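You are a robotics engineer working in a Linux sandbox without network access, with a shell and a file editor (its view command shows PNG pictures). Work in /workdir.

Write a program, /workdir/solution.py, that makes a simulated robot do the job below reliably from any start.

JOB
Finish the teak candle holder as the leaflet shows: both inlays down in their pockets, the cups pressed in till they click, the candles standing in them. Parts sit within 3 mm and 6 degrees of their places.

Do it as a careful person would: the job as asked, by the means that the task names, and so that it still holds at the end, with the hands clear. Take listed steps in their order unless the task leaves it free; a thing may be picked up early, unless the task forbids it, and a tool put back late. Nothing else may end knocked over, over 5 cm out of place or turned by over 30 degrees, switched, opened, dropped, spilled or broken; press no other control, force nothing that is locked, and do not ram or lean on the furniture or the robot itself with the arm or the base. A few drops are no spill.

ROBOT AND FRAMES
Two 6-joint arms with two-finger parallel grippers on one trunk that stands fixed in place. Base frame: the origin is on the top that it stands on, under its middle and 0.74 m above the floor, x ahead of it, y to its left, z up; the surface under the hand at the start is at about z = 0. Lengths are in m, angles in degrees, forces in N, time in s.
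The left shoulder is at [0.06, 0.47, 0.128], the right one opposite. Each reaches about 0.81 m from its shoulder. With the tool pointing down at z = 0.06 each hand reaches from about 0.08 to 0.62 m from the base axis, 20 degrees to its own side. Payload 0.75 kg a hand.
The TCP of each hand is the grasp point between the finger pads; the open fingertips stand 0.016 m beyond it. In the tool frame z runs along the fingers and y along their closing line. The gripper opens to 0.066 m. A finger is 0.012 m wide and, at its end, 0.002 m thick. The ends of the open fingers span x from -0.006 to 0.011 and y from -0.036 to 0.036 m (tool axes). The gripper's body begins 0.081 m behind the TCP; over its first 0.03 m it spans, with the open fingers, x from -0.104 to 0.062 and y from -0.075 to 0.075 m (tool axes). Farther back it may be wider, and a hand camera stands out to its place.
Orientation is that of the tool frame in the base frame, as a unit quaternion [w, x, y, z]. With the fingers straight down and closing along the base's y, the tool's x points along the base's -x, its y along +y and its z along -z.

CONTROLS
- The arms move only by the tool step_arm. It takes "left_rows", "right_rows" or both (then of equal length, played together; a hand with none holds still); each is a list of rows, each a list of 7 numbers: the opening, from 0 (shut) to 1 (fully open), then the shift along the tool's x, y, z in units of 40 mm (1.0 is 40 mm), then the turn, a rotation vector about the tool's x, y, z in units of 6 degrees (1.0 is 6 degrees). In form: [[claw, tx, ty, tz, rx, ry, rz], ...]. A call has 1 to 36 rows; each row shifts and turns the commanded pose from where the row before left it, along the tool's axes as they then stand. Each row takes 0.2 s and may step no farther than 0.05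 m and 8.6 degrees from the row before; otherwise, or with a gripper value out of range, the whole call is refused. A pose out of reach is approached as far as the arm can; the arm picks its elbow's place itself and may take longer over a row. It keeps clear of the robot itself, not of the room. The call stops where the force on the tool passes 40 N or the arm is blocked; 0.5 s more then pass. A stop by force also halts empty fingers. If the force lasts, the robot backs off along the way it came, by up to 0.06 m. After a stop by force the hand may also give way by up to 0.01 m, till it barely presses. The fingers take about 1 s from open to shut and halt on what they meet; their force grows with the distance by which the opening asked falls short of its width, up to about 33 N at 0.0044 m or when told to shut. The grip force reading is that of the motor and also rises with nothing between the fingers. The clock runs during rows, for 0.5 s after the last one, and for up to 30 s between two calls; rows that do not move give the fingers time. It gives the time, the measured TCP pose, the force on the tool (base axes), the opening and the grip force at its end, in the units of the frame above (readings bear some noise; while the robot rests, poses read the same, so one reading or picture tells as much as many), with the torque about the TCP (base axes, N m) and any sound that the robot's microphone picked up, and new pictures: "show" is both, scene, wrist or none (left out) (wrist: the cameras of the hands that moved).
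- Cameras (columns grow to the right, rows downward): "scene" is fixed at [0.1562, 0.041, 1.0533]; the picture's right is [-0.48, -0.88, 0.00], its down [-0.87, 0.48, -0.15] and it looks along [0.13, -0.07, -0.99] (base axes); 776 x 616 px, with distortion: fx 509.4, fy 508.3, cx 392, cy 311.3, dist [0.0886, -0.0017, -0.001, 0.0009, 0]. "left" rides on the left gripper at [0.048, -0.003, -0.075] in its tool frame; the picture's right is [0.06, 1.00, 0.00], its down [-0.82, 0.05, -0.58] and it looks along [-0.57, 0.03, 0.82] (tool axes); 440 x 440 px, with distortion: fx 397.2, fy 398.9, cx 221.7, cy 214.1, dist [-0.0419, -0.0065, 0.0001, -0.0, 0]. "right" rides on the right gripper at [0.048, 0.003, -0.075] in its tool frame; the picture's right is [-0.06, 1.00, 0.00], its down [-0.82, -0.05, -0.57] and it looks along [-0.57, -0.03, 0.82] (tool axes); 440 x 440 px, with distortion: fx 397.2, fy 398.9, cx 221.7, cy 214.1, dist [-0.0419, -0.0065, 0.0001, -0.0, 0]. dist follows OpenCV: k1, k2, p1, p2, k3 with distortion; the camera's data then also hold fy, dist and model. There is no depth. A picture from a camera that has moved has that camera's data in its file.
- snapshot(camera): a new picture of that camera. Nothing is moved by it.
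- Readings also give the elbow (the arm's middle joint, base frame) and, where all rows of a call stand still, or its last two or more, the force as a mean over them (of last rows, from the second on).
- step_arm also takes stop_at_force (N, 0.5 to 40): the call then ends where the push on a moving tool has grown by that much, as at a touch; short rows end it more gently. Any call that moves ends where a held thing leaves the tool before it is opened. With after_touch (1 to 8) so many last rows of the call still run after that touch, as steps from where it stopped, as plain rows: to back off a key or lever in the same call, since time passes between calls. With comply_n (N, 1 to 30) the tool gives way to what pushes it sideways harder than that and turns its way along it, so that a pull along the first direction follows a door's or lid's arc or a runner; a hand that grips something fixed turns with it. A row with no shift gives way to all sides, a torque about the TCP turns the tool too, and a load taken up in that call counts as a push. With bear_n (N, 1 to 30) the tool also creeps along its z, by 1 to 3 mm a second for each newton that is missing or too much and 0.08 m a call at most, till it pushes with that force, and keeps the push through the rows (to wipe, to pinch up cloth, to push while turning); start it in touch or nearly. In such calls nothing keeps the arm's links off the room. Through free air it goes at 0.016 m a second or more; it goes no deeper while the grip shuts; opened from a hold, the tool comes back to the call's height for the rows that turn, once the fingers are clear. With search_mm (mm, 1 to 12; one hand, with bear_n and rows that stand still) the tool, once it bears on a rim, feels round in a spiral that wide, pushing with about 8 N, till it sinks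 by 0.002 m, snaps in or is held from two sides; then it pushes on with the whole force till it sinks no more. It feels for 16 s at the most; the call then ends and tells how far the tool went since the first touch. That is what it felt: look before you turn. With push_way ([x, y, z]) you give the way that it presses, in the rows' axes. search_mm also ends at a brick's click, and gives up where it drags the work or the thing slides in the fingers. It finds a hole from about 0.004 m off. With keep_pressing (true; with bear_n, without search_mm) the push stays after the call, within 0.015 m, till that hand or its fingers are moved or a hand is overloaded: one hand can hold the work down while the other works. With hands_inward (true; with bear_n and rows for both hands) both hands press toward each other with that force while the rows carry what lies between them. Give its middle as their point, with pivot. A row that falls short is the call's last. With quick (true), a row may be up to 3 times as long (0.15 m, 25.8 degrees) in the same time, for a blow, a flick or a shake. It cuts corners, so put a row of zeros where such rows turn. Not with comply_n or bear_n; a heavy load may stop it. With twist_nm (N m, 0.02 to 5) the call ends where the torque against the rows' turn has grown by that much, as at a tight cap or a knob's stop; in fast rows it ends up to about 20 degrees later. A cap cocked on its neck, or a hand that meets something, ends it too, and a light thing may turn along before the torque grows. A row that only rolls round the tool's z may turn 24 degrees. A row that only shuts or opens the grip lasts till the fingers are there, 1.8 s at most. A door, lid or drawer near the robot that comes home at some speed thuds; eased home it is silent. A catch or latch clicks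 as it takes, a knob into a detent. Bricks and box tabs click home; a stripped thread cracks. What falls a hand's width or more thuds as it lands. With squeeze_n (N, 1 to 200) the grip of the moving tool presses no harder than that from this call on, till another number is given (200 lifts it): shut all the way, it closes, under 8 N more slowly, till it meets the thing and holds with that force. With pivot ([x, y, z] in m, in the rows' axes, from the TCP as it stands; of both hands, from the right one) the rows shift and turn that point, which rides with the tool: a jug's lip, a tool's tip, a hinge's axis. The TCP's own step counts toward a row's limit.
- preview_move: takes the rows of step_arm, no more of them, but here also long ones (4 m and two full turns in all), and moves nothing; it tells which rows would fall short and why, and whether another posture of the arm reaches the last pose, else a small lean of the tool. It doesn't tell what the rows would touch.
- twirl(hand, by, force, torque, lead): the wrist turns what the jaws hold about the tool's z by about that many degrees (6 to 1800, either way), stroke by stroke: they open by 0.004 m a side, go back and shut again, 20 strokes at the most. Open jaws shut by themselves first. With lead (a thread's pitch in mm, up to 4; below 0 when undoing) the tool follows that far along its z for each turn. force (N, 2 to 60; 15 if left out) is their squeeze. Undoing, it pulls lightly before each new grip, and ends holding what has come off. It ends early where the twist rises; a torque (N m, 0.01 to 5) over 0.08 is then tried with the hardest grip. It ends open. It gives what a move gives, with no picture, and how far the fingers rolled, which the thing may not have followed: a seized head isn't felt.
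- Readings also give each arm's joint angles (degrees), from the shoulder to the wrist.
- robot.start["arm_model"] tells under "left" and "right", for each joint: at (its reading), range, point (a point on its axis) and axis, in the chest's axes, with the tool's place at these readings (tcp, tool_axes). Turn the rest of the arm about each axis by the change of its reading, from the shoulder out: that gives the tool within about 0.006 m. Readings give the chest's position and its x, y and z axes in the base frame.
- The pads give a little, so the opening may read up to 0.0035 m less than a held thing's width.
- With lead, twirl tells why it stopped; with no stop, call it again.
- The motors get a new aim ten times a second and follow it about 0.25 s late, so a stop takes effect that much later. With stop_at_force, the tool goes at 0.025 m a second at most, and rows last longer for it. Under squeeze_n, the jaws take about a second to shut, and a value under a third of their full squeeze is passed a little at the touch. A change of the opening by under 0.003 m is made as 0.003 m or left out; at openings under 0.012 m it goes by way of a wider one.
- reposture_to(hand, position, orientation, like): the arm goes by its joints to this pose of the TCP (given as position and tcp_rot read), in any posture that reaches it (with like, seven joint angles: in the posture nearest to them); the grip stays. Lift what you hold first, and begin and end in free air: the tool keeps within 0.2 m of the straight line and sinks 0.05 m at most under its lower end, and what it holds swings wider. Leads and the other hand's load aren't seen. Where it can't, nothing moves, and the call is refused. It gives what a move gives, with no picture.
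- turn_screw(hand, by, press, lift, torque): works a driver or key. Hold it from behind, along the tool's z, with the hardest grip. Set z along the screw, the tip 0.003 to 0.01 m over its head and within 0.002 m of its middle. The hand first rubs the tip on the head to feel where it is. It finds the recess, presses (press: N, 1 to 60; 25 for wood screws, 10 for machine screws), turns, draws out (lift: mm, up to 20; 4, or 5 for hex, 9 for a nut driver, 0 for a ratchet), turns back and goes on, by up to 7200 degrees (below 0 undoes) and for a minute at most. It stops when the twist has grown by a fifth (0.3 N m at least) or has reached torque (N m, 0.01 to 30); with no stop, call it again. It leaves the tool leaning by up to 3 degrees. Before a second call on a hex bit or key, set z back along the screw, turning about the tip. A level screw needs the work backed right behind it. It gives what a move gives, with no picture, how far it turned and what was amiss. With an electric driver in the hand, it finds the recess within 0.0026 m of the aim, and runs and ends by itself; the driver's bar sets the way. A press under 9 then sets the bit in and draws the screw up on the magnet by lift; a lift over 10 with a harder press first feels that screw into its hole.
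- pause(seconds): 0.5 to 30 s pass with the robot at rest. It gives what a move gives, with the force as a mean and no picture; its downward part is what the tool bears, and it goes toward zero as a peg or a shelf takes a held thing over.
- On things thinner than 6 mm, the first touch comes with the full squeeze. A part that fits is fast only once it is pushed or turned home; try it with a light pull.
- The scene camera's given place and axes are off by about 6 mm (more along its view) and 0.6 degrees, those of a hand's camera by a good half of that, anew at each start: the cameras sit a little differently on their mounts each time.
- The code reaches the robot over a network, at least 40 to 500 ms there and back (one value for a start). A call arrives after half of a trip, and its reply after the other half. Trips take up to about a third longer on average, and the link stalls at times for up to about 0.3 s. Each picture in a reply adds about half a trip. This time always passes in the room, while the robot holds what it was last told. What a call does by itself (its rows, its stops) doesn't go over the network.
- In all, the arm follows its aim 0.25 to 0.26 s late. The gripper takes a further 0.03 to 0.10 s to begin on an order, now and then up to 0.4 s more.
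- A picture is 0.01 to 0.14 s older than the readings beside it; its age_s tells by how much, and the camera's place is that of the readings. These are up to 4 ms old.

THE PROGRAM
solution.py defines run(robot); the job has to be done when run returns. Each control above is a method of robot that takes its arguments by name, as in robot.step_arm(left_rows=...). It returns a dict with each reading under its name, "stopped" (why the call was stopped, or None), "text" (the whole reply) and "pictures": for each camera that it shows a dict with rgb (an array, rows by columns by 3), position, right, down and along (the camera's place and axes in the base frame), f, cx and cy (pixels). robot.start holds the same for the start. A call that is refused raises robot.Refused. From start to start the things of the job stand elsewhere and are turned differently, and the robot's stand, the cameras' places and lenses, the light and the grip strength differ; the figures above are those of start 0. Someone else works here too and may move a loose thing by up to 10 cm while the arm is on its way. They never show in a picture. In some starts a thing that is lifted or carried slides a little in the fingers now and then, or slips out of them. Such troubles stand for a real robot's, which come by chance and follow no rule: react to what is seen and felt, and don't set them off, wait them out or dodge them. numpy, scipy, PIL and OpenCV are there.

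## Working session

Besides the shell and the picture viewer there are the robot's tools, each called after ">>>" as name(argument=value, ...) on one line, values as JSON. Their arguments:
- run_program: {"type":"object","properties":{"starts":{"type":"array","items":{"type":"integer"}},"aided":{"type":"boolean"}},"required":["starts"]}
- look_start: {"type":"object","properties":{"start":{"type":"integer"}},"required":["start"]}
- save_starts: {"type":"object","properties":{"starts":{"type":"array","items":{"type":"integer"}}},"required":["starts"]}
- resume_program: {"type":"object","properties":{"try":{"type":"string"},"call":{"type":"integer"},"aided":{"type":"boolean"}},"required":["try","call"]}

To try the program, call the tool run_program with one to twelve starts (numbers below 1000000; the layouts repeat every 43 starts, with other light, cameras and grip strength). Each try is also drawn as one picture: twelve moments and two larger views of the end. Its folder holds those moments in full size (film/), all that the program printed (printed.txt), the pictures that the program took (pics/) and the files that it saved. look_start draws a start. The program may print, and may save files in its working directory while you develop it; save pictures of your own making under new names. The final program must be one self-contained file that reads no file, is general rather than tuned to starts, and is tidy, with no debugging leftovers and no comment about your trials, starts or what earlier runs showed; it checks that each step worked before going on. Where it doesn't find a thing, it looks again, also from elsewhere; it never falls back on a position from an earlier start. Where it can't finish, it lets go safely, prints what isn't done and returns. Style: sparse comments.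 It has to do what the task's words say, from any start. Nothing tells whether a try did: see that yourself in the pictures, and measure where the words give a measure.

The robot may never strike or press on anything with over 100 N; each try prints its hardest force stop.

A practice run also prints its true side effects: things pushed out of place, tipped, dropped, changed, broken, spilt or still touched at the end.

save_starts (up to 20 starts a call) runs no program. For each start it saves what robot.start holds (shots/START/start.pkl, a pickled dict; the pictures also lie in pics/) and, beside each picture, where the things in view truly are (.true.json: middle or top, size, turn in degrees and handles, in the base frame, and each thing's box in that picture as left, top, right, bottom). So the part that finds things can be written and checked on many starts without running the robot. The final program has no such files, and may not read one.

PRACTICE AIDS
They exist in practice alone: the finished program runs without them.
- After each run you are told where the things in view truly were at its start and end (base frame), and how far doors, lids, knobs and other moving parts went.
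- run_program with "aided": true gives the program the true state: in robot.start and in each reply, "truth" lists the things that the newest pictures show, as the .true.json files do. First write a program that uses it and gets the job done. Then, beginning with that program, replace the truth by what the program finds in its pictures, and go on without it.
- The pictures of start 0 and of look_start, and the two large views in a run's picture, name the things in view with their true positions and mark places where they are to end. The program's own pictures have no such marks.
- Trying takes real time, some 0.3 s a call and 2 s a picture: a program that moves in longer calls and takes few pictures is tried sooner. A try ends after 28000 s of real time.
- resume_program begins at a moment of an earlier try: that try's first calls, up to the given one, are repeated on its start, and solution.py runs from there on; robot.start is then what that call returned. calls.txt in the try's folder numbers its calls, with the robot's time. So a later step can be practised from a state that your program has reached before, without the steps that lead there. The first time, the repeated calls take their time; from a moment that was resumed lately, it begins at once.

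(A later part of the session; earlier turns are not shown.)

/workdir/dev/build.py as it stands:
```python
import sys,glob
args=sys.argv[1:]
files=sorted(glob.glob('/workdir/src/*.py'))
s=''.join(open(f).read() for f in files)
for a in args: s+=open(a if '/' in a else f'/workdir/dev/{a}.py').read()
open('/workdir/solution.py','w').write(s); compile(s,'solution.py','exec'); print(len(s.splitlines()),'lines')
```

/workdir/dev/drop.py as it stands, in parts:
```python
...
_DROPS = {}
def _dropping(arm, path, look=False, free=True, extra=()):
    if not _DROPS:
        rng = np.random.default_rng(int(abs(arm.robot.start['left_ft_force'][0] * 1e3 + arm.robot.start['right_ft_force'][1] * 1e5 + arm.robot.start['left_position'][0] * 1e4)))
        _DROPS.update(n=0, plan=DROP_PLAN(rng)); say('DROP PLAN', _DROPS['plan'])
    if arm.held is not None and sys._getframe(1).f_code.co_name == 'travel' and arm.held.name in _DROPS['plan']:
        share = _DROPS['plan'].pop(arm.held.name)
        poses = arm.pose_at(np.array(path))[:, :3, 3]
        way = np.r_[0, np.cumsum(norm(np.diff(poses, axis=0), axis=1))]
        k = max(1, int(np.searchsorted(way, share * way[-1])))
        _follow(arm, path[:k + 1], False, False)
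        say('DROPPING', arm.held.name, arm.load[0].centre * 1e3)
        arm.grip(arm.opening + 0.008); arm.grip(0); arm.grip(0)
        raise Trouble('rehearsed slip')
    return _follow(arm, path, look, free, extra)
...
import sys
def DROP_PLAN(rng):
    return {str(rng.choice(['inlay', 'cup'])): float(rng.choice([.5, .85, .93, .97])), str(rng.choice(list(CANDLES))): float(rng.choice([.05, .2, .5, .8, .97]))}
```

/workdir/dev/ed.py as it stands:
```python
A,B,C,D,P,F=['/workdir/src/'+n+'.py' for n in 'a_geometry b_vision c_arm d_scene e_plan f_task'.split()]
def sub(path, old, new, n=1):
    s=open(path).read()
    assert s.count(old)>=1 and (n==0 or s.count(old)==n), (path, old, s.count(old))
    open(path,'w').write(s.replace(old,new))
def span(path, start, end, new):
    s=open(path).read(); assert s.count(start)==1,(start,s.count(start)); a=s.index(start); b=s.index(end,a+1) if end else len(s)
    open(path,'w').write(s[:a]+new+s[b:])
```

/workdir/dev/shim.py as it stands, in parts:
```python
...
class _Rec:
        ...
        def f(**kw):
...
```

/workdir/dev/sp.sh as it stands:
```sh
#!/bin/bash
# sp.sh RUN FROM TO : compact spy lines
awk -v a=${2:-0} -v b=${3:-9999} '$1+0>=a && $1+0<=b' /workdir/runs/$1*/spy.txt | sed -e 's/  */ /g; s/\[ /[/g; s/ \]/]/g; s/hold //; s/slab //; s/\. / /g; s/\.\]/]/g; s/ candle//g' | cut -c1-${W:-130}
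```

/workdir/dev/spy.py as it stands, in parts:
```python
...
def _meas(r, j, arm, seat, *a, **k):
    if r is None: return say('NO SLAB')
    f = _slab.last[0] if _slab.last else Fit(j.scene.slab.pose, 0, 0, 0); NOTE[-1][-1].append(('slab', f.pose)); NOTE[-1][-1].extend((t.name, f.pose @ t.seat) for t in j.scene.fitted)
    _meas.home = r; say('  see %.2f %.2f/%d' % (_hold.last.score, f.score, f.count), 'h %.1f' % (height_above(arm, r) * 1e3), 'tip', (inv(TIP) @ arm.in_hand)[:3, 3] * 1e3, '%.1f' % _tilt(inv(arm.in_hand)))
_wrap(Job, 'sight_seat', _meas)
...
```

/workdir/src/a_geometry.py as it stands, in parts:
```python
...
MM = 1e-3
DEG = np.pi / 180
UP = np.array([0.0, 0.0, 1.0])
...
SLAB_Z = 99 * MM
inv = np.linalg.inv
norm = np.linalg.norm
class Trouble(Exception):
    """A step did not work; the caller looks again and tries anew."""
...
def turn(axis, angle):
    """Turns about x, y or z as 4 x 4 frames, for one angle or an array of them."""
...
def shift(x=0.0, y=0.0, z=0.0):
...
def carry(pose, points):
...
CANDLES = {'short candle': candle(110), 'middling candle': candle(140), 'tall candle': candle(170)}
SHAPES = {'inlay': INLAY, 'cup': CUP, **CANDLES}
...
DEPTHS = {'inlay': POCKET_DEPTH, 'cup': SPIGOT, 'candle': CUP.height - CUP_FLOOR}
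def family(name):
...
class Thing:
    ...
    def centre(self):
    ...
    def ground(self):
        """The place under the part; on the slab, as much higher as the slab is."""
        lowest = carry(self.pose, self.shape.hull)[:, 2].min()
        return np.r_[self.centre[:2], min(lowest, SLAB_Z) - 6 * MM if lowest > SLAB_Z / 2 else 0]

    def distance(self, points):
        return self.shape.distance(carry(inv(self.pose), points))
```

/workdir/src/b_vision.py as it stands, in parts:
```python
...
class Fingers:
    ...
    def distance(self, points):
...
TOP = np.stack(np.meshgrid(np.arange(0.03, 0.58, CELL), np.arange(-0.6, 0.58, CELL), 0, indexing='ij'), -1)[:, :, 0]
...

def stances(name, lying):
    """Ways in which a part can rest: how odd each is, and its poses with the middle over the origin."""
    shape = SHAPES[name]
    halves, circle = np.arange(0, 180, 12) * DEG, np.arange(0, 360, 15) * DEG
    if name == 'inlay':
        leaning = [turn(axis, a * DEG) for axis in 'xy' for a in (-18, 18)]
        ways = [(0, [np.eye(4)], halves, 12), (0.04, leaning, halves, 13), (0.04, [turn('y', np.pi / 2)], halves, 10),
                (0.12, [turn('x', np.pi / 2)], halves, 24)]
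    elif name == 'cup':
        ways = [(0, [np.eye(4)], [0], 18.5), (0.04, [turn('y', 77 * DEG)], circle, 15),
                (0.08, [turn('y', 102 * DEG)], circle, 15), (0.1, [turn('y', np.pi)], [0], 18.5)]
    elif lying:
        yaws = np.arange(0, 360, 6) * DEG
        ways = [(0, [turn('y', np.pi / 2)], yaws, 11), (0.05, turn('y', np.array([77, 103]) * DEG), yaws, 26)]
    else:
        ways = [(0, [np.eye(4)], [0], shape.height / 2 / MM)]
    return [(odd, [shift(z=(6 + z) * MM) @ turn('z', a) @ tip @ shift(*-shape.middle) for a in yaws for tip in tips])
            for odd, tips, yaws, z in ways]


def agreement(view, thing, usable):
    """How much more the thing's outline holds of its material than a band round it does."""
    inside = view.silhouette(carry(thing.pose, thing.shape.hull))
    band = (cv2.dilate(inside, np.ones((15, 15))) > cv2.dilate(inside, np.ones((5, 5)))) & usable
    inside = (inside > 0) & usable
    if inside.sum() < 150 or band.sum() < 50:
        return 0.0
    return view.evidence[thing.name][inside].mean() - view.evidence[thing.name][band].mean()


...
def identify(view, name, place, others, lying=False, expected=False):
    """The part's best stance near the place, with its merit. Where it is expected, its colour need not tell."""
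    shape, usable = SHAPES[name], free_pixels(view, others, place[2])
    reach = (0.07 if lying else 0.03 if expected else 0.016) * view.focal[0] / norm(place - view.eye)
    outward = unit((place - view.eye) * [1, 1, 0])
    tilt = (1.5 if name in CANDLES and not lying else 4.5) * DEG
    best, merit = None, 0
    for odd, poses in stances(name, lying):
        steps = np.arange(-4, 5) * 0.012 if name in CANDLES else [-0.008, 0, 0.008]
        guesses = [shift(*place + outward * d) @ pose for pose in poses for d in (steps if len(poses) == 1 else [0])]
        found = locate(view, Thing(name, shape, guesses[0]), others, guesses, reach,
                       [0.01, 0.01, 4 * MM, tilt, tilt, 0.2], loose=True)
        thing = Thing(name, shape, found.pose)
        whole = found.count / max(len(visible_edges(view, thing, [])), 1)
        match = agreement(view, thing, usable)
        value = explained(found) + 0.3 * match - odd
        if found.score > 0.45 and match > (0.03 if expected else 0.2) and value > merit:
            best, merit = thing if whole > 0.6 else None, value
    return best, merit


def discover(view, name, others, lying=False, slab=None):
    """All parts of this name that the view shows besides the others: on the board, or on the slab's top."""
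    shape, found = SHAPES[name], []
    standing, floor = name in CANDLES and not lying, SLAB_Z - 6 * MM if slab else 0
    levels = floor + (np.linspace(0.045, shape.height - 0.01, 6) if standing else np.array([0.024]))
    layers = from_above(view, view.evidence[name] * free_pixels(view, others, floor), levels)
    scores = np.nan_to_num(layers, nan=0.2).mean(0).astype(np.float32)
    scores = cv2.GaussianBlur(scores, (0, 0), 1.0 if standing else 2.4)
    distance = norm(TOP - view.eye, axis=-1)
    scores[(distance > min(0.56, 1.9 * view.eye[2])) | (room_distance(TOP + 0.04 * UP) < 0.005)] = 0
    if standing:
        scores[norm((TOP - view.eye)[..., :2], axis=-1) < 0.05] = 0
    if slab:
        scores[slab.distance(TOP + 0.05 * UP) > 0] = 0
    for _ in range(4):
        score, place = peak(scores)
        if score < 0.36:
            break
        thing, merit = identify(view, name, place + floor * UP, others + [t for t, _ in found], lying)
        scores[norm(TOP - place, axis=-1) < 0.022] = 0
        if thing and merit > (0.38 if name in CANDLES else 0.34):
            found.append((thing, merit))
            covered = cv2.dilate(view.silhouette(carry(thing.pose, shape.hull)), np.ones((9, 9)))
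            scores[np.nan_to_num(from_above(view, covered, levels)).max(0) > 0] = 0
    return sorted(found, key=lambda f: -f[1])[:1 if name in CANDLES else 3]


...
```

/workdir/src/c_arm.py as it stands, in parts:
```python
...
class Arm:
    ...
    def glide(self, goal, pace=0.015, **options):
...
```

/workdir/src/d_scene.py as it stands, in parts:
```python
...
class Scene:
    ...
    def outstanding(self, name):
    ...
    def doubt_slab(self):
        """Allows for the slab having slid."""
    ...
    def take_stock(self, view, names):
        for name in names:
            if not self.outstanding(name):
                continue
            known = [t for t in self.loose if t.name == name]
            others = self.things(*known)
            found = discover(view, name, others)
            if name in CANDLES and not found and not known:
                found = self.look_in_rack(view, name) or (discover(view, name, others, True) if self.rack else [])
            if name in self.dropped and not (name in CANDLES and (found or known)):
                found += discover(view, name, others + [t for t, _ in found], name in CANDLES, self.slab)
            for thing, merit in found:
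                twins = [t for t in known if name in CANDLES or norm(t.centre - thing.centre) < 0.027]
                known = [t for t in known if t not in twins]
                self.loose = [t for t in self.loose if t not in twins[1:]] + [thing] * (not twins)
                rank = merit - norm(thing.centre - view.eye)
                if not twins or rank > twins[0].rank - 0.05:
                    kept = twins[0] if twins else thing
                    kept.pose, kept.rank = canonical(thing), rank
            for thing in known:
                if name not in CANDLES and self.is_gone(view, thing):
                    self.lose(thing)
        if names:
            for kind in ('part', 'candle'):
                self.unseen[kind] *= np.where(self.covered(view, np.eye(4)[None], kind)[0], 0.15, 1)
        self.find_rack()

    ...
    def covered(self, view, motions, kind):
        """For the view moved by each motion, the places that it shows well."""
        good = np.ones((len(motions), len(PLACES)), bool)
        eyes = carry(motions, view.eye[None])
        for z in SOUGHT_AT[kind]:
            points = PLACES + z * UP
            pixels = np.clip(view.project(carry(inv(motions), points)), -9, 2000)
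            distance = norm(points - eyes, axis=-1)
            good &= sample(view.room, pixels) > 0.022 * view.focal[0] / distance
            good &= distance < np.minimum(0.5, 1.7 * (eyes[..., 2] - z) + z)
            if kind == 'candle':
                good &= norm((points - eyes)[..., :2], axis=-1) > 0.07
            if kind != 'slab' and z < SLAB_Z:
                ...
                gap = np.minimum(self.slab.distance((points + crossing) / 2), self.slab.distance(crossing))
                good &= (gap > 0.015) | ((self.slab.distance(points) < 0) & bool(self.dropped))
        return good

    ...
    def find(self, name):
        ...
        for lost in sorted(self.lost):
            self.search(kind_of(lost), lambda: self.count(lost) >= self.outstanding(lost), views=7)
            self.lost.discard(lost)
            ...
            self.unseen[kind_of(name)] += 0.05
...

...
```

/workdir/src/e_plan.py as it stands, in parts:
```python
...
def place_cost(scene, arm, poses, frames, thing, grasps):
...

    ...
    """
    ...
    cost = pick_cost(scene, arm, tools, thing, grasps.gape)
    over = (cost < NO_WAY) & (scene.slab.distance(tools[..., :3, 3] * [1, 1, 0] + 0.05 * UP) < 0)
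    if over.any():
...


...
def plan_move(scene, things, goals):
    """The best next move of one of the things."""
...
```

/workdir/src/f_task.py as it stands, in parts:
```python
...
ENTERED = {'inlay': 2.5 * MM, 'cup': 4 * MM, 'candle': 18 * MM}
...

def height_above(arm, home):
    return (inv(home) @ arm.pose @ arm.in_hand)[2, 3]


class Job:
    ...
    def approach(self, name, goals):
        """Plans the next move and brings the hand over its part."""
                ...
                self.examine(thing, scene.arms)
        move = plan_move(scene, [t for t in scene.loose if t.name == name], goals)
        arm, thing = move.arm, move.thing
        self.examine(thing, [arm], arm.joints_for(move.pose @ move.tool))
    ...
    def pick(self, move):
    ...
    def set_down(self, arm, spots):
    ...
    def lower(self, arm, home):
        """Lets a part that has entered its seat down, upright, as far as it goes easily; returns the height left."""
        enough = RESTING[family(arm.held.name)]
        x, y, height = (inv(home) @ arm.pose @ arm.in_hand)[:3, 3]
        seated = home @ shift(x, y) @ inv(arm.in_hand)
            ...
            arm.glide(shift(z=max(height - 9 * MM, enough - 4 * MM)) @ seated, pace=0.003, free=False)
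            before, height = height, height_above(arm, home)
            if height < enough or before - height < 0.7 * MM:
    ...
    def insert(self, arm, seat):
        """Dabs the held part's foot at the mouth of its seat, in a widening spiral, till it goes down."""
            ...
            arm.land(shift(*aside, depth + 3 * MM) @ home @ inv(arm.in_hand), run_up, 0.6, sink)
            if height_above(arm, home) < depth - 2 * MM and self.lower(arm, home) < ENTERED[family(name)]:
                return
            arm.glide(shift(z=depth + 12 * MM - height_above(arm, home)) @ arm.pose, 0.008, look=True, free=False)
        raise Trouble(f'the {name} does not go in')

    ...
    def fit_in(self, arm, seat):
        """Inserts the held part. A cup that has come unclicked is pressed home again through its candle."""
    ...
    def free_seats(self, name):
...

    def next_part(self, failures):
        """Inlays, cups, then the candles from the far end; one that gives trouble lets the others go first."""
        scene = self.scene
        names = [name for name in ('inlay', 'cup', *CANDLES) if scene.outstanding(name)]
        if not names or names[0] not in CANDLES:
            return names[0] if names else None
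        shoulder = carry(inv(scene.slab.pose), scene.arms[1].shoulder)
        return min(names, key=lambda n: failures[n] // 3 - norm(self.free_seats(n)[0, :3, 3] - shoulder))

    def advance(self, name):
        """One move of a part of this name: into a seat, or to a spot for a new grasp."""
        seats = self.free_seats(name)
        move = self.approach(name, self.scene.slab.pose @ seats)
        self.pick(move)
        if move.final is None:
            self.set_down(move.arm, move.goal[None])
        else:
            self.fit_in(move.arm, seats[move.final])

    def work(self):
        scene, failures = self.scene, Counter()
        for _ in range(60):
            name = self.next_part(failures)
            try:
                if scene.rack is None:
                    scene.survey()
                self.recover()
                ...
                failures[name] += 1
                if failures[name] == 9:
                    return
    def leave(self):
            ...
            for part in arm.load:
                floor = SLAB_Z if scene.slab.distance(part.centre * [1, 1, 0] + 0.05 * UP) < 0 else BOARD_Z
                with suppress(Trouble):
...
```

View /workdir/pics/z.png

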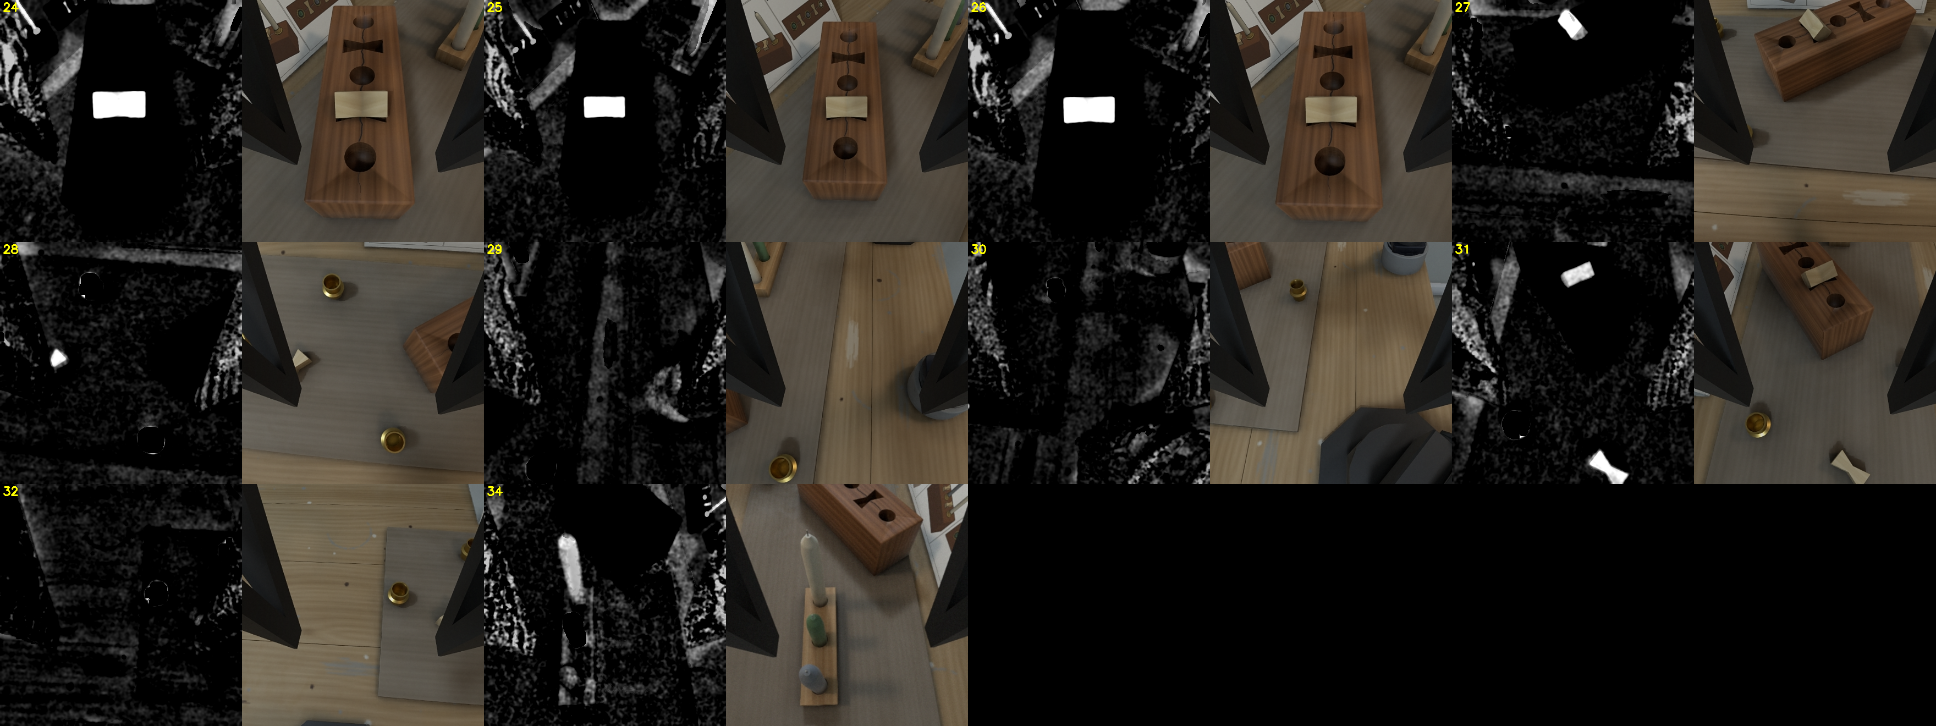

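```bash
cd /workdir && W=120 dev/sp.sh 026_start185 69 110 | grep -v " see " | head -30; python3 dev/t_truth.py 026_start185 72 77 cup | cut -c1-150 | tail -2;  W=120 dev/sp.sh 026_start185 179 215 | grep -v " see " | head -20; python3 dev/t_truth.py 026_start185 184 186 short | tail -1; W=120 dev/sp.sh 026_start172 140 215 | grep -v " see \|peck\|low \|tall\|midd" | head -24
```

```text
 69 DROPPING cup [342.8 45.1 148.5]
 72 TROUBLE insert rehearsed slip
 75 seated cup False
 76 seated cup False
 77 seated cup False
 77 TROUBLE confirm the cup does not sit right
 77 plan cup [344.4 47.3 99.5] lean 0 left tilt 0 final 0 cost 0.0
 78 lose cup [344.4 47.3 99.5]
 78 TROUBLE inspect the cup is not where it was
 80 lose cup [348 46 111]
 80 TROUBLE inspect the cup is not where it was
 82 plan cup [348.8 48.7 116] lean 4 left tilt 5 final 0 cost 0.1
 83 inspect cup [347.6 47.2 120.6] lean 3
 83 plan cup [347.6 47.2 120.6] lean 3 left tilt 0 final 0 cost 0.0
 84 track failed
 84 lose cup [347.6 47.2 120.6]
 84 TROUBLE inspect the cup is not where it was
 86 lose cup [347.9 46.5 110.6]
 86 TROUBLE inspect the cup is not where it was
 87 plan cup [349.1 54 116.7] lean 7 left tilt 5 final 0 cost 0.1
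 88 lose cup [348.2 45.4 113.4]
 88 TROUBLE inspect the cup is not where it was
 93 plan cup [347.2 45.4 112.6] lean 1 left tilt 0 final 0 cost 0.1
 94 inspect cup [348.4 45 113.2] lean 4
 94 plan cup [348.4 45 113.2] lean 4 left tilt 0 final 0 cost 0.1
 95 inspect cup [347.9 45.5 114.7] lean 5
 96 track failed
 99 TROUBLE pick lost sight of the cup
 99 plan cup [347.9 45.5 114.7] lean 5 left tilt 0 final 0 cost 0.1
100 inspect cup [349 44.5 108.7] lean 11
76 l 4 t266.6 [326.  108.7 213.8] [7.4, -13.2, 4.8] op66.0  bras[458, -56, 28] bras[454, 91, 28] bras[350, 46, 108]/18
77 l 4 t269.5 [340.9 128.9 257.3] [-0.7, -0.7, -4.7] op66.0  bras[458, -56, 28] bras[454, 91, 28] bras[350, 46, 108]/18
179 DROPPING short [428 -273.6 150]
182 TROUBLE insert rehearsed slip
182 lose short [429.3 -272.1 149.9]
188 inspect short [398.3 -289.2 39.8] lean 69
188 TROUBLE plan_move the short is out of reach
188 TROUBLE plan_move the short is out of reach
188 plan middling [368 -383.3 79.9] lean 1 right tilt 7 final 0 cost 0.5
189 inspect middling [369.5 -384.4 80.1] lean 1
189 plan middling [369.5 -384.4 80.1] lean 1 right tilt 7 final 0 cost 0.6
190 inspect middling [367.9 -384.1 80.2] lean 1
196 picked open 20.1 F 26.3 off [0.7 0.1 -0 -0.6 0.8 -0.3]
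199 peck [-1.3 -0.1 27.8 -1 0.2 0.1] Fz 4.3
202 low [-0.9 -0.2 1.3 -0.1 -0.1 0.1] Fz 4.0
205 seated middling True
205 FITTED middling t 729.6
205 plan tall [366.7 -252.8 94.8] lean 1 right tilt 0 final 0 cost 0.0
206 inspect tall [368 -253.5 94.8] lean 1
206 plan tall [368 -253.5 94.8] lean 1 right tilt 0 final 0 cost 0.0
207 inspect tall [366.4 -253.6 93.7] lean 1
213 picked open 20.1 F 27.1 off [-1 0 1.4 0.6 0.3 -0.4]
186 r 10 t658.8 [ 221.6 -167.1  273.2] [3.6, 7.0, 5.2] op66.0  shor[408, -287, 40]/65
140 DROPPING short [356 -53.9 216.9]
143 TROUBLE insert rehearsed slip
143 lose short [356 -53.6 216.7]
148 track failed
148 lose short [361.1 114.9 61]
148 TROUBLE inspect the short is not where it was
152 track failed
152 lose short [375 -78.3 111.7]
152 TROUBLE inspect the short is not where it was
154 track failed
154 lose short [363.4 -90.8 110]
154 TROUBLE inspect the short is not where it was
156 inspect short [357.1 -114.6 109.8] lean 96
166 picked open 20.2 F 26.7 off [-0.9 -0.1 -0.1 0.1 0.2 0.2]
182 picked open 20.2 F 27.1 off [0.4 0 1.7 -0.7 0 0.2]
191 TROUBLE plan_move the short is out of reach
191 TROUBLE plan_move the short is out of reach
191 TROUBLE plan_move the short is out of reach
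191 TROUBLE plan_move the short is out of reach
191 TROUBLE plan_move the short is out of reach
191 TROUBLE plan_move the short is out of reach
```

```bash
cd /workdir && python3 - <<'EOF'
import sys; sys.path.insert(0,'dev')
from ed import *
span(B,"def stances(","def agreement(",'''def stances(name, lying, on_slab):
    """Ways in which a part can rest: how odd each is, and its poses with the middle over the origin.

    On the slab, it may also be sunk or cocked in a seat.
    """
    shape = SHAPES[name]
    halves, circle = np.arange(0, 180, 12), np.arange(0, 360, 15)
    if name == 'inlay':
        ways = [(0, 'y', [0], halves, 12), (0.04, 'xy', [-18, 18], halves, 13), (0.04, 'y', [90], halves, 10),
                (0.12, 'x', [90], halves, 24)]
        sunk = [(0, 'y', [0], halves, 0), (0.04, 'xy', [-14, 14], halves, 6), (0.04, 'y', [-35, 35], halves, 8),
                (0.04, 'y', [-70, -52, 52, 70], halves, 9)]
    elif name == 'cup':
        ways = [(0, 'y', [0], [0], 18.5), (0.04, 'y', [77], circle, 15), (0.08, 'y', [102], circle, 15),
                (0.1, 'y', [180], [0], 18.5)]
        sunk = [(0, 'y', [0], [0], 2), (0.02, 'y', [12, 24, 38], circle, 9)]
    elif lying:
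        yaws = np.arange(0, 360, 6)
        ways, sunk = [(0, 'y', [90], yaws, 11), (0.05, 'y', [77, 103], yaws, 26), (0.05, 'y', [62], yaws, 34)], []
    else:
        ways, sunk = ([(0, 'y', [0], [0], shape.height / 2 / MM - depth)] for depth in (0, 12))
    return [(odd, [shift(z=(6 + z) * MM) @ turn('z', yaw * DEG) @ turn(axis, tip * DEG) @ shift(*-shape.middle)
                   for yaw in yaws for axis in axes for tip in tips])
            for odd, axes, tips, yaws, z in ways + sunk * on_slab]


''')
sub(B,"in stances(name, lying):","in stances(name, lying, bool(place[2] > 0)):")
sub(B,"scores[slab.distance(TOP + 0.05 * UP) > 0] = 0","scores[~slab.spans(TOP)] = 0")
sub(A,"""        lowest = carry(self.pose, self.shape.hull)[:, 2].min()
        return np.r_[self.centre[:2], min(lowest, SLAB_Z) - 6 * MM if lowest > SLAB_Z / 2 else 0]
""","""        lowest = carry(self.pose, self.shape.hull)[:, 2].min()
        return np.r_[self.centre[:2], SLAB_Z - 6 * MM if lowest > SLAB_Z / 2 else 0]
""")
sub(A,"""        return self.shape.distance(carry(inv(self.pose), points))
""","""        return self.shape.distance(carry(inv(self.pose), points))

    def spans(self, points):
        \"\"\"Which points lie straight over or under the thing's waist.\"\"\"
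        return self.distance(points * [1, 1, 0] + self.centre[2] * UP) < 0
""")
sub(P,"(scene.slab.distance(tools[..., :3, 3] * [1, 1, 0] + 0.05 * UP) < 0)","scene.slab.spans(tools[..., :3, 3])")
sub(F,"scene.slab.distance(part.centre * [1, 1, 0] + 0.05 * UP) < 0 else","scene.slab.spans(part.centre) else")
sub(D,"((self.slab.distance(points) < 0) & bool(self.dropped))","(self.slab.spans(points) & bool(self.dropped))")
sub(D,"""            if name in self.dropped and not (name in CANDLES and (found or known)):
                found += discover(view, name, others + [t for t, _ in found], name in CANDLES, self.slab)
""","""            if name in self.dropped and name not in CANDLES:
                found += discover(view, name, others + [t for t, _ in found], slab=self.slab)
            elif name in self.dropped and not known:
                found += [f for lying in (False, True) for f in discover(view, name, others, lying, self.slab)]
                found = sorted(found, key=lambda f: -f[1])[:1]
""")
sub(D,"self.outstanding(lost), views=7)","self.outstanding(lost), views=10)")
sub(F,"""        move = plan_move(scene, [t for t in scene.loose if t.name == name], goals)
""","""        parts = [t for t in scene.loose if t.name == name]
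        move = plan_move(scene, [t for t in parts if scene.slab.spans(t.centre)] or parts, goals)
""")
sub(F,"""            if height_above(arm, home) < depth - 2 * MM and self.lower(arm, home) < ENTERED[family(name)]:
                return
            arm.glide(shift(z=depth + 12 * MM - height_above(arm, home)) @ arm.pose, 0.008, look=True, free=False)
""","""            x, y, height = place_over(arm, home)
            if height > depth + 7 * MM or np.hypot(x, y) > 10 * MM:
                break
            if height < depth - 2 * MM and self.lower(arm, home) < ENTERED[family(name)]:
                return
            arm.glide(shift(z=depth + 12 * MM - place_over(arm, home)[2]) @ arm.pose, 0.008, look=True, free=False)
        self.scene.doubt_slab()
""")
sub(F,"""def height_above(arm, home):
    return (inv(home) @ arm.pose @ arm.in_hand)[2, 3]
""","""def place_over(arm, home):
    return (inv(home) @ arm.pose @ arm.in_hand)[:3, 3]
""")
sub(F,"x, y, height = (inv(home) @ arm.pose @ arm.in_hand)[:3, 3]","x, y, height = place_over(arm, home)")
sub(F,"before, height = height, height_above(arm, home)","before, height = height, place_over(arm, home)[2]")
span(F,"    def next_part(","    def work(",'''    def next_part(self, failures):
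        """Inlays, cups, then candles: strays on the slab first, troublesome ones last, else from the far end."""
        scene = self.scene
        names = [name for name in ('inlay', 'cup', *CANDLES) if scene.outstanding(name)]
        if not names or names[0] not in CANDLES:
            return names[0] if names else None
        shoulder = carry(inv(scene.slab.pose), scene.arms[1].shoulder)
        strays = [t.name for t in scene.loose if scene.slab.spans(t.centre)]
        return min(names, key=lambda name: (failures[name] // 3, name not in strays,
                                            -norm(self.free_seats(name)[0, :3, 3] - shoulder)))

    def advance(self, name):
        """One move of a part of this name: into a seat, or to a spot for a new grasp."""
        scene, seats = self.scene, self.free_seats(name)
        move = self.approach(name, scene.slab.pose @ seats)
        if move.final is not None:
            mouth = move.goal[:3, 3] + (DEPTHS[family(name)] + 10 * MM) * UP
            if any(t.distance(mouth) < 15 * MM for t in scene.loose if t is not move.thing):
                raise Trouble(f'the seat of the {name} is not free')
        self.pick(move)
        if move.final is None:
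            self.set_down(move.arm, move.goal[None])
        else:
            self.fit_in(move.arm, seats[move.final])

''')
sub(F,"if failures[name] == 9:","if failures[name] == 12:")
sub('/workdir/dev/spy.py',"height_above(arm, r)","place_over(arm, r)[2]")
EOF
python3 dev/t_top.py 026_start176 24 31 inlay x | grep -v None | head -12; python3 dev/t_top.py 026_start185 76 90 cup x | grep -v None | head -24;  python3 dev/t_top.py 026_start172 143 156 'short candle' x | grep -v None | head -20; python3 dev/t_truth.py 026_start172 146 150 short | tail -1
```

```text
24
     id at [384.  27.  93.] -> (array([390.1,  22.5, 107.4]), 51) 0.60
25
     id at [387.  27.  93.] -> (array([389.7,  21.9, 107.5]), 53) 0.60
26
     id at [387.  27.  93.] -> (array([390. ,  21.9, 107.3]), 52) 0.57
27
     id at [384.  24.  93.] -> (array([393.6,  22.5, 104.9]), 56) 0.49
28
29
30
31
76
     id at [345.  48.  93.] -> (array([347. ,  45.6, 109.4]), 18) 0.54
77
     id at [348.  48.  93.] -> (array([347.1,  46. , 109.3]), 18) 0.52
78
     id at [345.  48.  93.] -> (array([347. ,  46.1, 108.8]), 19) 0.53
79
     id at [342.  51.  93.] -> (array([350.6,  44.8, 108.5]), 16) 0.47
80
     id at [345.  48.  93.] -> (array([347.4,  46.3, 109.3]), 19) 0.56
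81
     id at [342.  57.  93.] -> (array([348.6,  44.3, 107.2]), 17) 0.42
     id at [387.  33.  93.] -> (array([377.7,  36.6, 113.6]), 78) 0.20
82
     id at [348.  51.  93.] -> (array([346.6,  46.3, 109.3]), 19) 0.51
83
     id at [345.  48.  93.] -> (array([347. ,  46.1, 110.2]), 19) 0.53
84
     id at [348.  45.  93.] -> (array([347.1,  45.9, 109.6]), 18) 0.58
85
     id at [345.  51.  93.] -> (array([349.1,  44.9, 107.4]), 16) 0.49
     id at [390.   9.  93.] -> (array([387.8,   7.2, 100.5]), 3) 0.24
86
     id at [345.  51.  93.] -> (array([347.2,  45.1, 105.4]), 23) 0.46
147
     id at [357.  60.  93.] -> (array([363.2, -39.7, 130.7]), 110) 0.35
     id at [360.  36.  93.] -> (array([363.2, -38.9, 130.6]), 109) 0.34
     id at [360.  12.  93.] -> (array([363.1, -21.3, 112.4]), 94) 0.37
     id at [360. -12.  93.] -> (array([363.1, -20.8, 111.9]), 93) 0.37
148
149
     id at [363. -33.  93.] -> (array([360.7, -26.1, 127.3]), 80) 0.26
151
     id at [351. -24.  93.] -> (array([375. , -78.3, 111.7]), 85) 0.40
152
     id at [372. -93.  93.] -> (array([379.1, -98.4, 110.8]), 91) 0.29
153
     id at [366. -54.  93.] -> (array([363.4, -90.8, 110. ]), 91) 0.45
154
155
     id at [363. -66.  93.] -> (array([362.2, -95.6, 111.2]), 97) 0.40
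156
150 r 17 t408.1 [ 253.1 -479.4  266.8] [4.3, -0.6, 3.9] op66.0  shor[370, -57, 154]
```

```bash
cd /workdir && python3 - <<'EOF'
s=open('dev/drop.py').read()
s=s[:s.index('def DROP_PLAN')]+'''def DROP_PLAN(rng):
    return {'inlay': float(rng.choice([0, .1, .25, .9, .95])), 'cup': float(rng.choice([0, .1, .25, .9, .95])), str(rng.choice(list(CANDLES))): float(rng.choice([0, 0, .04, .1, .18, .3]))}
'''
s=s.replace("""    if arm.held is not None and sys._getframe(1).f_code.co_name == 'travel' and arm.held.name in _DROPS['plan']:
        share = _DROPS['plan'].pop(arm.held.name)
""","""    if arm.held is not None and arm.held.name in _DROPS['plan'] and (sys._getframe(1).f_code.co_name == 'travel' or _DROPS['plan'][arm.held.name] == 0):
        share = _DROPS['plan'].pop(arm.held.name) or 0.85
""")
open('dev/drop.py','w').write(s)
EOF
python3 dev/build.py spy drop shim
```

```text
2048 lines
```

>>> run_program(starts=[174,178,184,188,191,198,202,207], aided=true)

```text
start 174: the program ran to its end; ended at 608 s after 220 calls; force stops 0; side effects: none; picture: runs/027_start174/film.png
truly, at the start (base frame, m): teak slab middle [0.349, -0.074, 0.054], turned -91.0 degrees; butterfly inlay middle [0.425, -0.088, 0.021], turned 2.0 degrees; butterfly inlay middle [0.254, 0.25, 0.021], turned 20.0 degrees; short candle middle [0.365, -0.344, 0.064], turned -91.0 degrees; middling candle middle [0.364, -0.409, 0.079], turned -91.0 degrees; tall candle middle [0.366, -0.279, 0.094], turned -91.0 degrees; brass candle cup middle [0.451, 0.174, 0.028], turned 69.0 degrees; brass candle cup middle [0.171, 0.074, 0.017], turned -135.0 degrees; brass candle cup middle [0.289, 0.143, 0.028], turned -143.0 degrees; candle work board middle [0.369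, -0.074, 0.017], turned -91.0 degrees; candle holder leaflet middle [0.662, -0.065, 0.133], turned -90.0 degrees
truly, at the end (base frame, m): teak slab middle [0.349, -0.073, 0.054], turned -91.0 degrees; butterfly inlay middle [0.35, -0.026, 0.099], turned -91.0 degrees; butterfly inlay middle [0.348, -0.121, 0.099], turned -91.0 degrees; short candle middle [0.351, 0.022, 0.142], turned -143.0 degrees; middling candle middle [0.349, -0.073, 0.157], turned -60.0 degrees; tall candle middle [0.347, -0.168, 0.172], turned -82.0 degrees; brass candle cup middle [0.351, 0.022, 0.1], turned 32.0 degrees; brass candle cup middle [0.349, -0.073, 0.1], turned 25.0 degrees; brass candle cup middle [0.348, -0.168, 0.1], turned 172.0 degrees
Setback: rehearsed slip
Setback: rehearsed slip
Setback: rehearsed slip
The candle holder is finished.
wall 938 cpu 141 pics 114

start 178: the program ran to its end; ended at 680 s after 232 calls; force stops 0; side effects: none; picture: runs/027_start178/film.png
truly, at the start (base frame, m): teak slab middle [0.348, -0.08, 0.054], turned 23.0 degrees; butterfly inlay middle [0.276, 0.214, 0.021], turned -6.0 degrees; butterfly inlay middle [0.299, 0.312, 0.021], turned -35.0 degrees; short candle middle [0.353, -0.276, 0.064], turned -89.0 degrees; middling candle middle [0.354, -0.341, 0.079], turned -89.0 degrees; tall candle middle [0.352, -0.211, 0.094], turned -89.0 degrees; brass candle cup middle [0.238, 0.094, 0.028], turned 24.0 degrees; brass candle cup middle [0.441, 0.221, 0.028], turned 160.0 degrees; brass candle cup middle [0.428, 0.307, 0.028], turned 2.0 degrees; candle work board middle [0.348, -0.007, 0.017], turned -89.0 degrees; candle holder leaflet middle [0.662, 0.039, 0.133], turned -88.0 degrees
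truly, at the end (base frame, m): teak slab middle [0.348, -0.079, 0.054], turned 23.0 degrees; butterfly inlay middle [0.305, -0.098, 0.099], turned -157.0 degrees; butterfly inlay middle [0.392, -0.06, 0.099], turned 23.0 degrees; short candle middle [0.435, -0.041, 0.142], turned 108.0 degrees; middling candle middle [0.348, -0.079, 0.157], turned -104.0 degrees; tall candle middle [0.261, -0.117, 0.172], turned -58.0 degrees; brass candle cup middle [0.261, -0.117, 0.1], turned -33.0 degrees; brass candle cup middle [0.348, -0.079, 0.1], turned 129.0 degrees; brass candle cup middle [0.435, -0.041, 0.1], turned -5.0 degrees
Setback: rehearsed slip
Setback: the cup does not sit right
Setback: rehearsed slip
The candle holder is finished.
wall 1029 cpu 148 pics 121

start 184: the program ran to its end; ended at 615 s after 236 calls; force stops 0; side effects: none; picture: runs/027_start184/film.png
truly, at the start (base frame, m): teak slab middle [0.232, -0.127, 0.054], turned -56.0 degrees; butterfly inlay middle [0.231, 0.164, 0.021], turned 91.0 degrees; short candle middle [0.372, -0.285, 0.064], turned -90.0 degrees; middling candle middle [0.372, -0.35, 0.079], turned -90.0 degrees; tall candle middle [0.372, -0.22, 0.094], turned -90.0 degrees; brass candle cup middle [0.334, 0.206, 0.028], turned -179.0 degrees; brass candle cup middle [0.449, 0.206, 0.028], turned 172.0 degrees; brass candle cup middle [0.428, 0.137, 0.028], turned 27.0 degrees; candle work board middle [0.372, -0.015, 0.017], turned -90.0 degrees; candle holder leaflet middle [0.665, 0.076, 0.133], turned -89.0 degrees
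truly, at the end (base frame, m): teak slab middle [0.232, -0.127, 0.054], turned -56.0 degrees; butterfly inlay middle [0.205, -0.087, 0.099], turned 124.0 degrees; butterfly inlay middle [0.259, -0.167, 0.099], turned 124.0 degrees; short candle middle [0.179, -0.048, 0.142], turned -116.0 degrees; middling candle middle [0.232, -0.127, 0.157], turned -62.0 degrees; tall candle middle [0.285, -0.206, 0.172], turned -76.0 degrees; brass candle cup middle [0.285, -0.206, 0.1], turned -57.0 degrees; brass candle cup middle [0.179, -0.048, 0.1], turned 146.0 degrees; brass candle cup middle [0.232, -0.127, 0.1], turned -9.0 degrees
Setback: rehearsed slip
Setback: the cup does not sit right
Setback: the left arm was stopped: stopped in row 8 (left hand): the held thing left the tool; the commanded pose is now the measured one
Setback: the grasp of the cup failed
Setback: rehearsed slip
The candle holder is finished.
wall 974 cpu 147 pics 126

start 188: the program ran to its end; ended at 629 s after 222 calls; force stops 0; side effects: none; picture: runs/027_start188/film.png
truly, at the start (base frame, m): teak slab middle [0.328, -0.051, 0.054], turned -91.0 degrees; butterfly inlay middle [0.395, 0.346, 0.021], turned 12.0 degrees; butterfly inlay middle [0.238, 0.332, 0.021], turned 149.0 degrees; short candle middle [0.343, -0.321, 0.064], turned -91.0 degrees; middling candle middle [0.341, -0.386, 0.079], turned -91.0 degrees; tall candle middle [0.344, -0.256, 0.094], turned -91.0 degrees; brass candle cup middle [0.431, 0.269, 0.028], turned -11.0 degrees; brass candle cup middle [0.457, 0.043, 0.028], turned 40.0 degrees; brass candle cup middle [0.411, -0.032, 0.028], turned -83.0 degrees; candle work board middle [0.348, -0.051, 0.017], turned -91.0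 degrees; candle holder leaflet middle [0.642, 0.033, 0.133], turned -90.0 degrees
truly, at the end (base frame, m): teak slab middle [0.328, -0.05, 0.054], turned -91.0 degrees; butterfly inlay middle [0.328, -0.098, 0.099], turned 89.0 degrees; butterfly inlay middle [0.329, -0.003, 0.099], turned 89.0 degrees; short candle middle [0.33, 0.044, 0.142], turned -153.0 degrees; middling candle middle [0.328, -0.051, 0.157], turned -68.0 degrees; tall candle middle [0.326, -0.145, 0.172], turned -87.0 degrees; brass candle cup middle [0.33, 0.045, 0.1], turned -41.0 degrees; brass candle cup middle [0.328, -0.05, 0.1], turned 39.0 degrees; brass candle cup middle [0.326, -0.145, 0.1], turned 1.0 degrees
Setback: rehearsed slip
Setback: the cup is not where it was
Setback: rehearsed slip
Setback: rehearsed slip
The candle holder is finished.
wall 917 cpu 136 pics 119

start 191: the program ran to its end; ended at 706 s after 253 calls; force stops 0; side effects: none; picture: runs/027_start191/film.png
truly, at the start (base frame, m): teak slab middle [0.387, -0.147, 0.054], turned 179.0 degrees; butterfly inlay middle [0.483, 0.273, 0.021], turned 57.0 degrees; butterfly inlay middle [0.305, 0.214, 0.021], turned 79.0 degrees; short candle middle [0.36, -0.298, 0.064], turned -92.0 degrees; middling candle middle [0.358, -0.363, 0.079], turned -92.0 degrees; tall candle middle [0.362, -0.233, 0.094], turned -92.0 degrees; brass candle cup middle [0.369, 0.289, 0.028], turned 140.0 degrees; brass candle cup middle [0.457, 0.348, 0.028], turned -66.0 degrees; brass candle cup middle [0.478, 0.149, 0.028], turned -36.0 degrees; candle work board middle [0.368, -0.028, 0.017], turned -92.0 degrees
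truly, at the end (base frame, m): teak slab middle [0.387, -0.147, 0.054], turned 179.0 degrees; butterfly inlay middle [0.434, -0.148, 0.099], turned -1.0 degrees; butterfly inlay middle [0.34, -0.147, 0.099], turned -1.0 degrees; short candle middle [0.292, -0.145, 0.142], turned -63.0 degrees; middling candle middle [0.387, -0.147, 0.157], turned -71.0 degrees; tall candle middle [0.482, -0.148, 0.172], turned 109.0 degrees; brass candle cup middle [0.387, -0.147, 0.1], turned 103.0 degrees; brass candle cup middle [0.292, -0.145, 0.1], turned -60.0 degrees; brass candle cup middle [0.482, -0.149, 0.1], turned 92.0 degrees
Setback: rehearsed slip
Setback: rehearsed slip
Setback: rehearsed slip
The candle holder is finished.
wall 1057 cpu 172 pics 130

start 198: the program ran to its end; ended at 662 s after 238 calls; force stops 0; side effects: none; picture: runs/027_start198/film.png
truly, at the start (base frame, m): teak slab middle [0.395, -0.009, 0.054], turned 105.0 degrees; butterfly inlay middle [0.409, 0.21, 0.021], turned -109.0 degrees; butterfly inlay middle [0.236, 0.384, 0.021], turned 51.0 degrees; short candle middle [0.368, -0.249, 0.064], turned -91.0 degrees; middling candle middle [0.367, -0.314, 0.079], turned -91.0 degrees; tall candle middle [0.368, -0.184, 0.094], turned -91.0 degrees; brass candle cup middle [0.449, 0.39, 0.028], turned -28.0 degrees; brass candle cup middle [0.18, 0.257, 0.017], turned 88.0 degrees; brass candle cup middle [0.471, 0.189, 0.028], turned 15.0 degrees; candle work board middle [0.371, 0.021, 0.017], turned -91.0 degrees; candle holder leaflet middle [0.669, 0.0, 0.133], turned -90.0 degrees
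truly, at the end (base frame, m): teak slab middle [0.395, -0.01, 0.054], turned 105.0 degrees; butterfly inlay middle [0.408, -0.055, 0.099], turned -75.0 degrees; butterfly inlay middle [0.382, 0.036, 0.099], turned -75.0 degrees; short candle middle [0.37, 0.082, 0.142], turned 10.0 degrees; middling candle middle [0.394, -0.01, 0.157], turned -153.0 degrees; tall candle middle [0.42, -0.101, 0.172], turned 49.0 degrees; brass candle cup middle [0.37, 0.082, 0.1], turned -61.0 degrees; brass candle cup middle [0.42, -0.101, 0.1], turned -115.0 degrees; brass candle cup middle [0.395, -0.01, 0.1], turned 8.0 degrees
Setback: rehearsed slip
Setback: the cup does not sit right
Setback: the left arm was stopped: stopped in row 5 (left hand): the held thing left the tool; the commanded pose is now the measured one
Setback: rehearsed slip
The candle holder is finished.
wall 1020 cpu 144 pics 129

start 202: the program ran to its end; ended at 547 s after 214 calls; force stops 0; side effects: none; picture: runs/027_start202/film.png
truly, at the start (base frame, m): teak slab middle [0.312, -0.01, 0.054], turned 74.0 degrees; butterfly inlay middle [0.491, 0.292, 0.021], turned -56.0 degrees; butterfly inlay middle [0.246, 0.366, 0.021], turned 29.0 degrees; short candle middle [0.376, -0.266, 0.064], turned -90.0 degrees; middling candle middle [0.376, -0.331, 0.079], turned -90.0 degrees; tall candle middle [0.377, -0.201, 0.094], turned -90.0 degrees; brass candle cup middle [0.267, 0.243, 0.028], turned 95.0 degrees; brass candle cup middle [0.464, 0.081, 0.028], turned -170.0 degrees; brass candle cup middle [0.464, 0.022, 0.028], turned 102.0 degrees; candle work board middle [0.378, 0.004, 0.017], turned -90.0 degrees; candle holder leaflet middle [0.662, 0.035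, 0.133], turned -90.0 degrees
truly, at the end (base frame, m): teak slab middle [0.312, -0.011, 0.054], turned 74.0 degrees; butterfly inlay middle [0.325, 0.035, 0.099], turned -106.0 degrees; butterfly inlay middle [0.298, -0.056, 0.099], turned 74.0 degrees; short candle middle [0.338, 0.08, 0.142], turned 24.0 degrees; middling candle middle [0.312, -0.011, 0.157], turned -80.0 degrees; tall candle middle [0.285, -0.102, 0.172], turned -100.0 degrees; brass candle cup middle [0.337, 0.081, 0.1], turned 8.0 degrees; brass candle cup middle [0.312, -0.011, 0.1], turned -178.0 degrees; brass candle cup middle [0.286, -0.102, 0.1], turned 118.0 degrees
Setback: rehearsed slip
Setback: the left arm was stopped: stopped in row 5 (left hand): the held thing left the tool; the commanded pose is now the measured one
Setback: the cup does not sit right
Setback: rehearsed slip
The candle holder is finished.
wall 847 cpu 120 pics 113

start 207: the program ran to its end; ended at 666 s after 247 calls; force stops 0; side effects: none; picture: runs/027_start207/film.png
truly, at the start (base frame, m): teak slab middle [0.303, -0.08, 0.054], turned -35.0 degrees; butterfly inlay middle [0.412, 0.136, 0.021], turned 99.0 degrees; butterfly inlay middle [0.298, 0.342, 0.021], turned 11.0 degrees; short candle middle [0.373, -0.3, 0.064], turned -89.0 degrees; middling candle middle [0.373, -0.365, 0.079], turned -89.0 degrees; tall candle middle [0.372, -0.235, 0.094], turned -89.0 degrees; brass candle cup middle [0.481, 0.027, 0.028], turned 93.0 degrees; brass candle cup middle [0.335, 0.223, 0.028], turned -152.0 degrees; brass candle cup middle [0.413, 0.27, 0.028], turned -113.0 degrees; candle work board middle [0.369, -0.03, 0.017], turned -89.0 degrees; candle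 holder leaflet middle [0.66, -0.021, 0.133], turned -91.0 degrees
truly, at the end (base frame, m): teak slab middle [0.303, -0.08, 0.054], turned -35.0 degrees; butterfly inlay middle [0.341, -0.107, 0.099], turned 145.0 degrees; butterfly inlay middle [0.264, -0.053, 0.099], turned -34.0 degrees; short candle middle [0.225, -0.027, 0.142], turned -96.0 degrees; middling candle middle [0.303, -0.081, 0.157], turned -58.0 degrees; tall candle middle [0.381, -0.134, 0.172], turned -123.0 degrees; brass candle cup middle [0.303, -0.08, 0.1], turned 63.0 degrees; brass candle cup middle [0.225, -0.026, 0.1], turned -157.0 degrees; brass candle cup middle [0.381, -0.134, 0.1], turned -162.0 degrees
Setback: the inlay does not sit right
Setback: rehearsed slip
Setback: the grasp of the cup failed
Setback: the grasp of the cup failed
Setback: rehearsed slip
Setback: the tall candle has slipped from the fingers
The candle holder is finished.
wall 1008 cpu 154 pics 127
```

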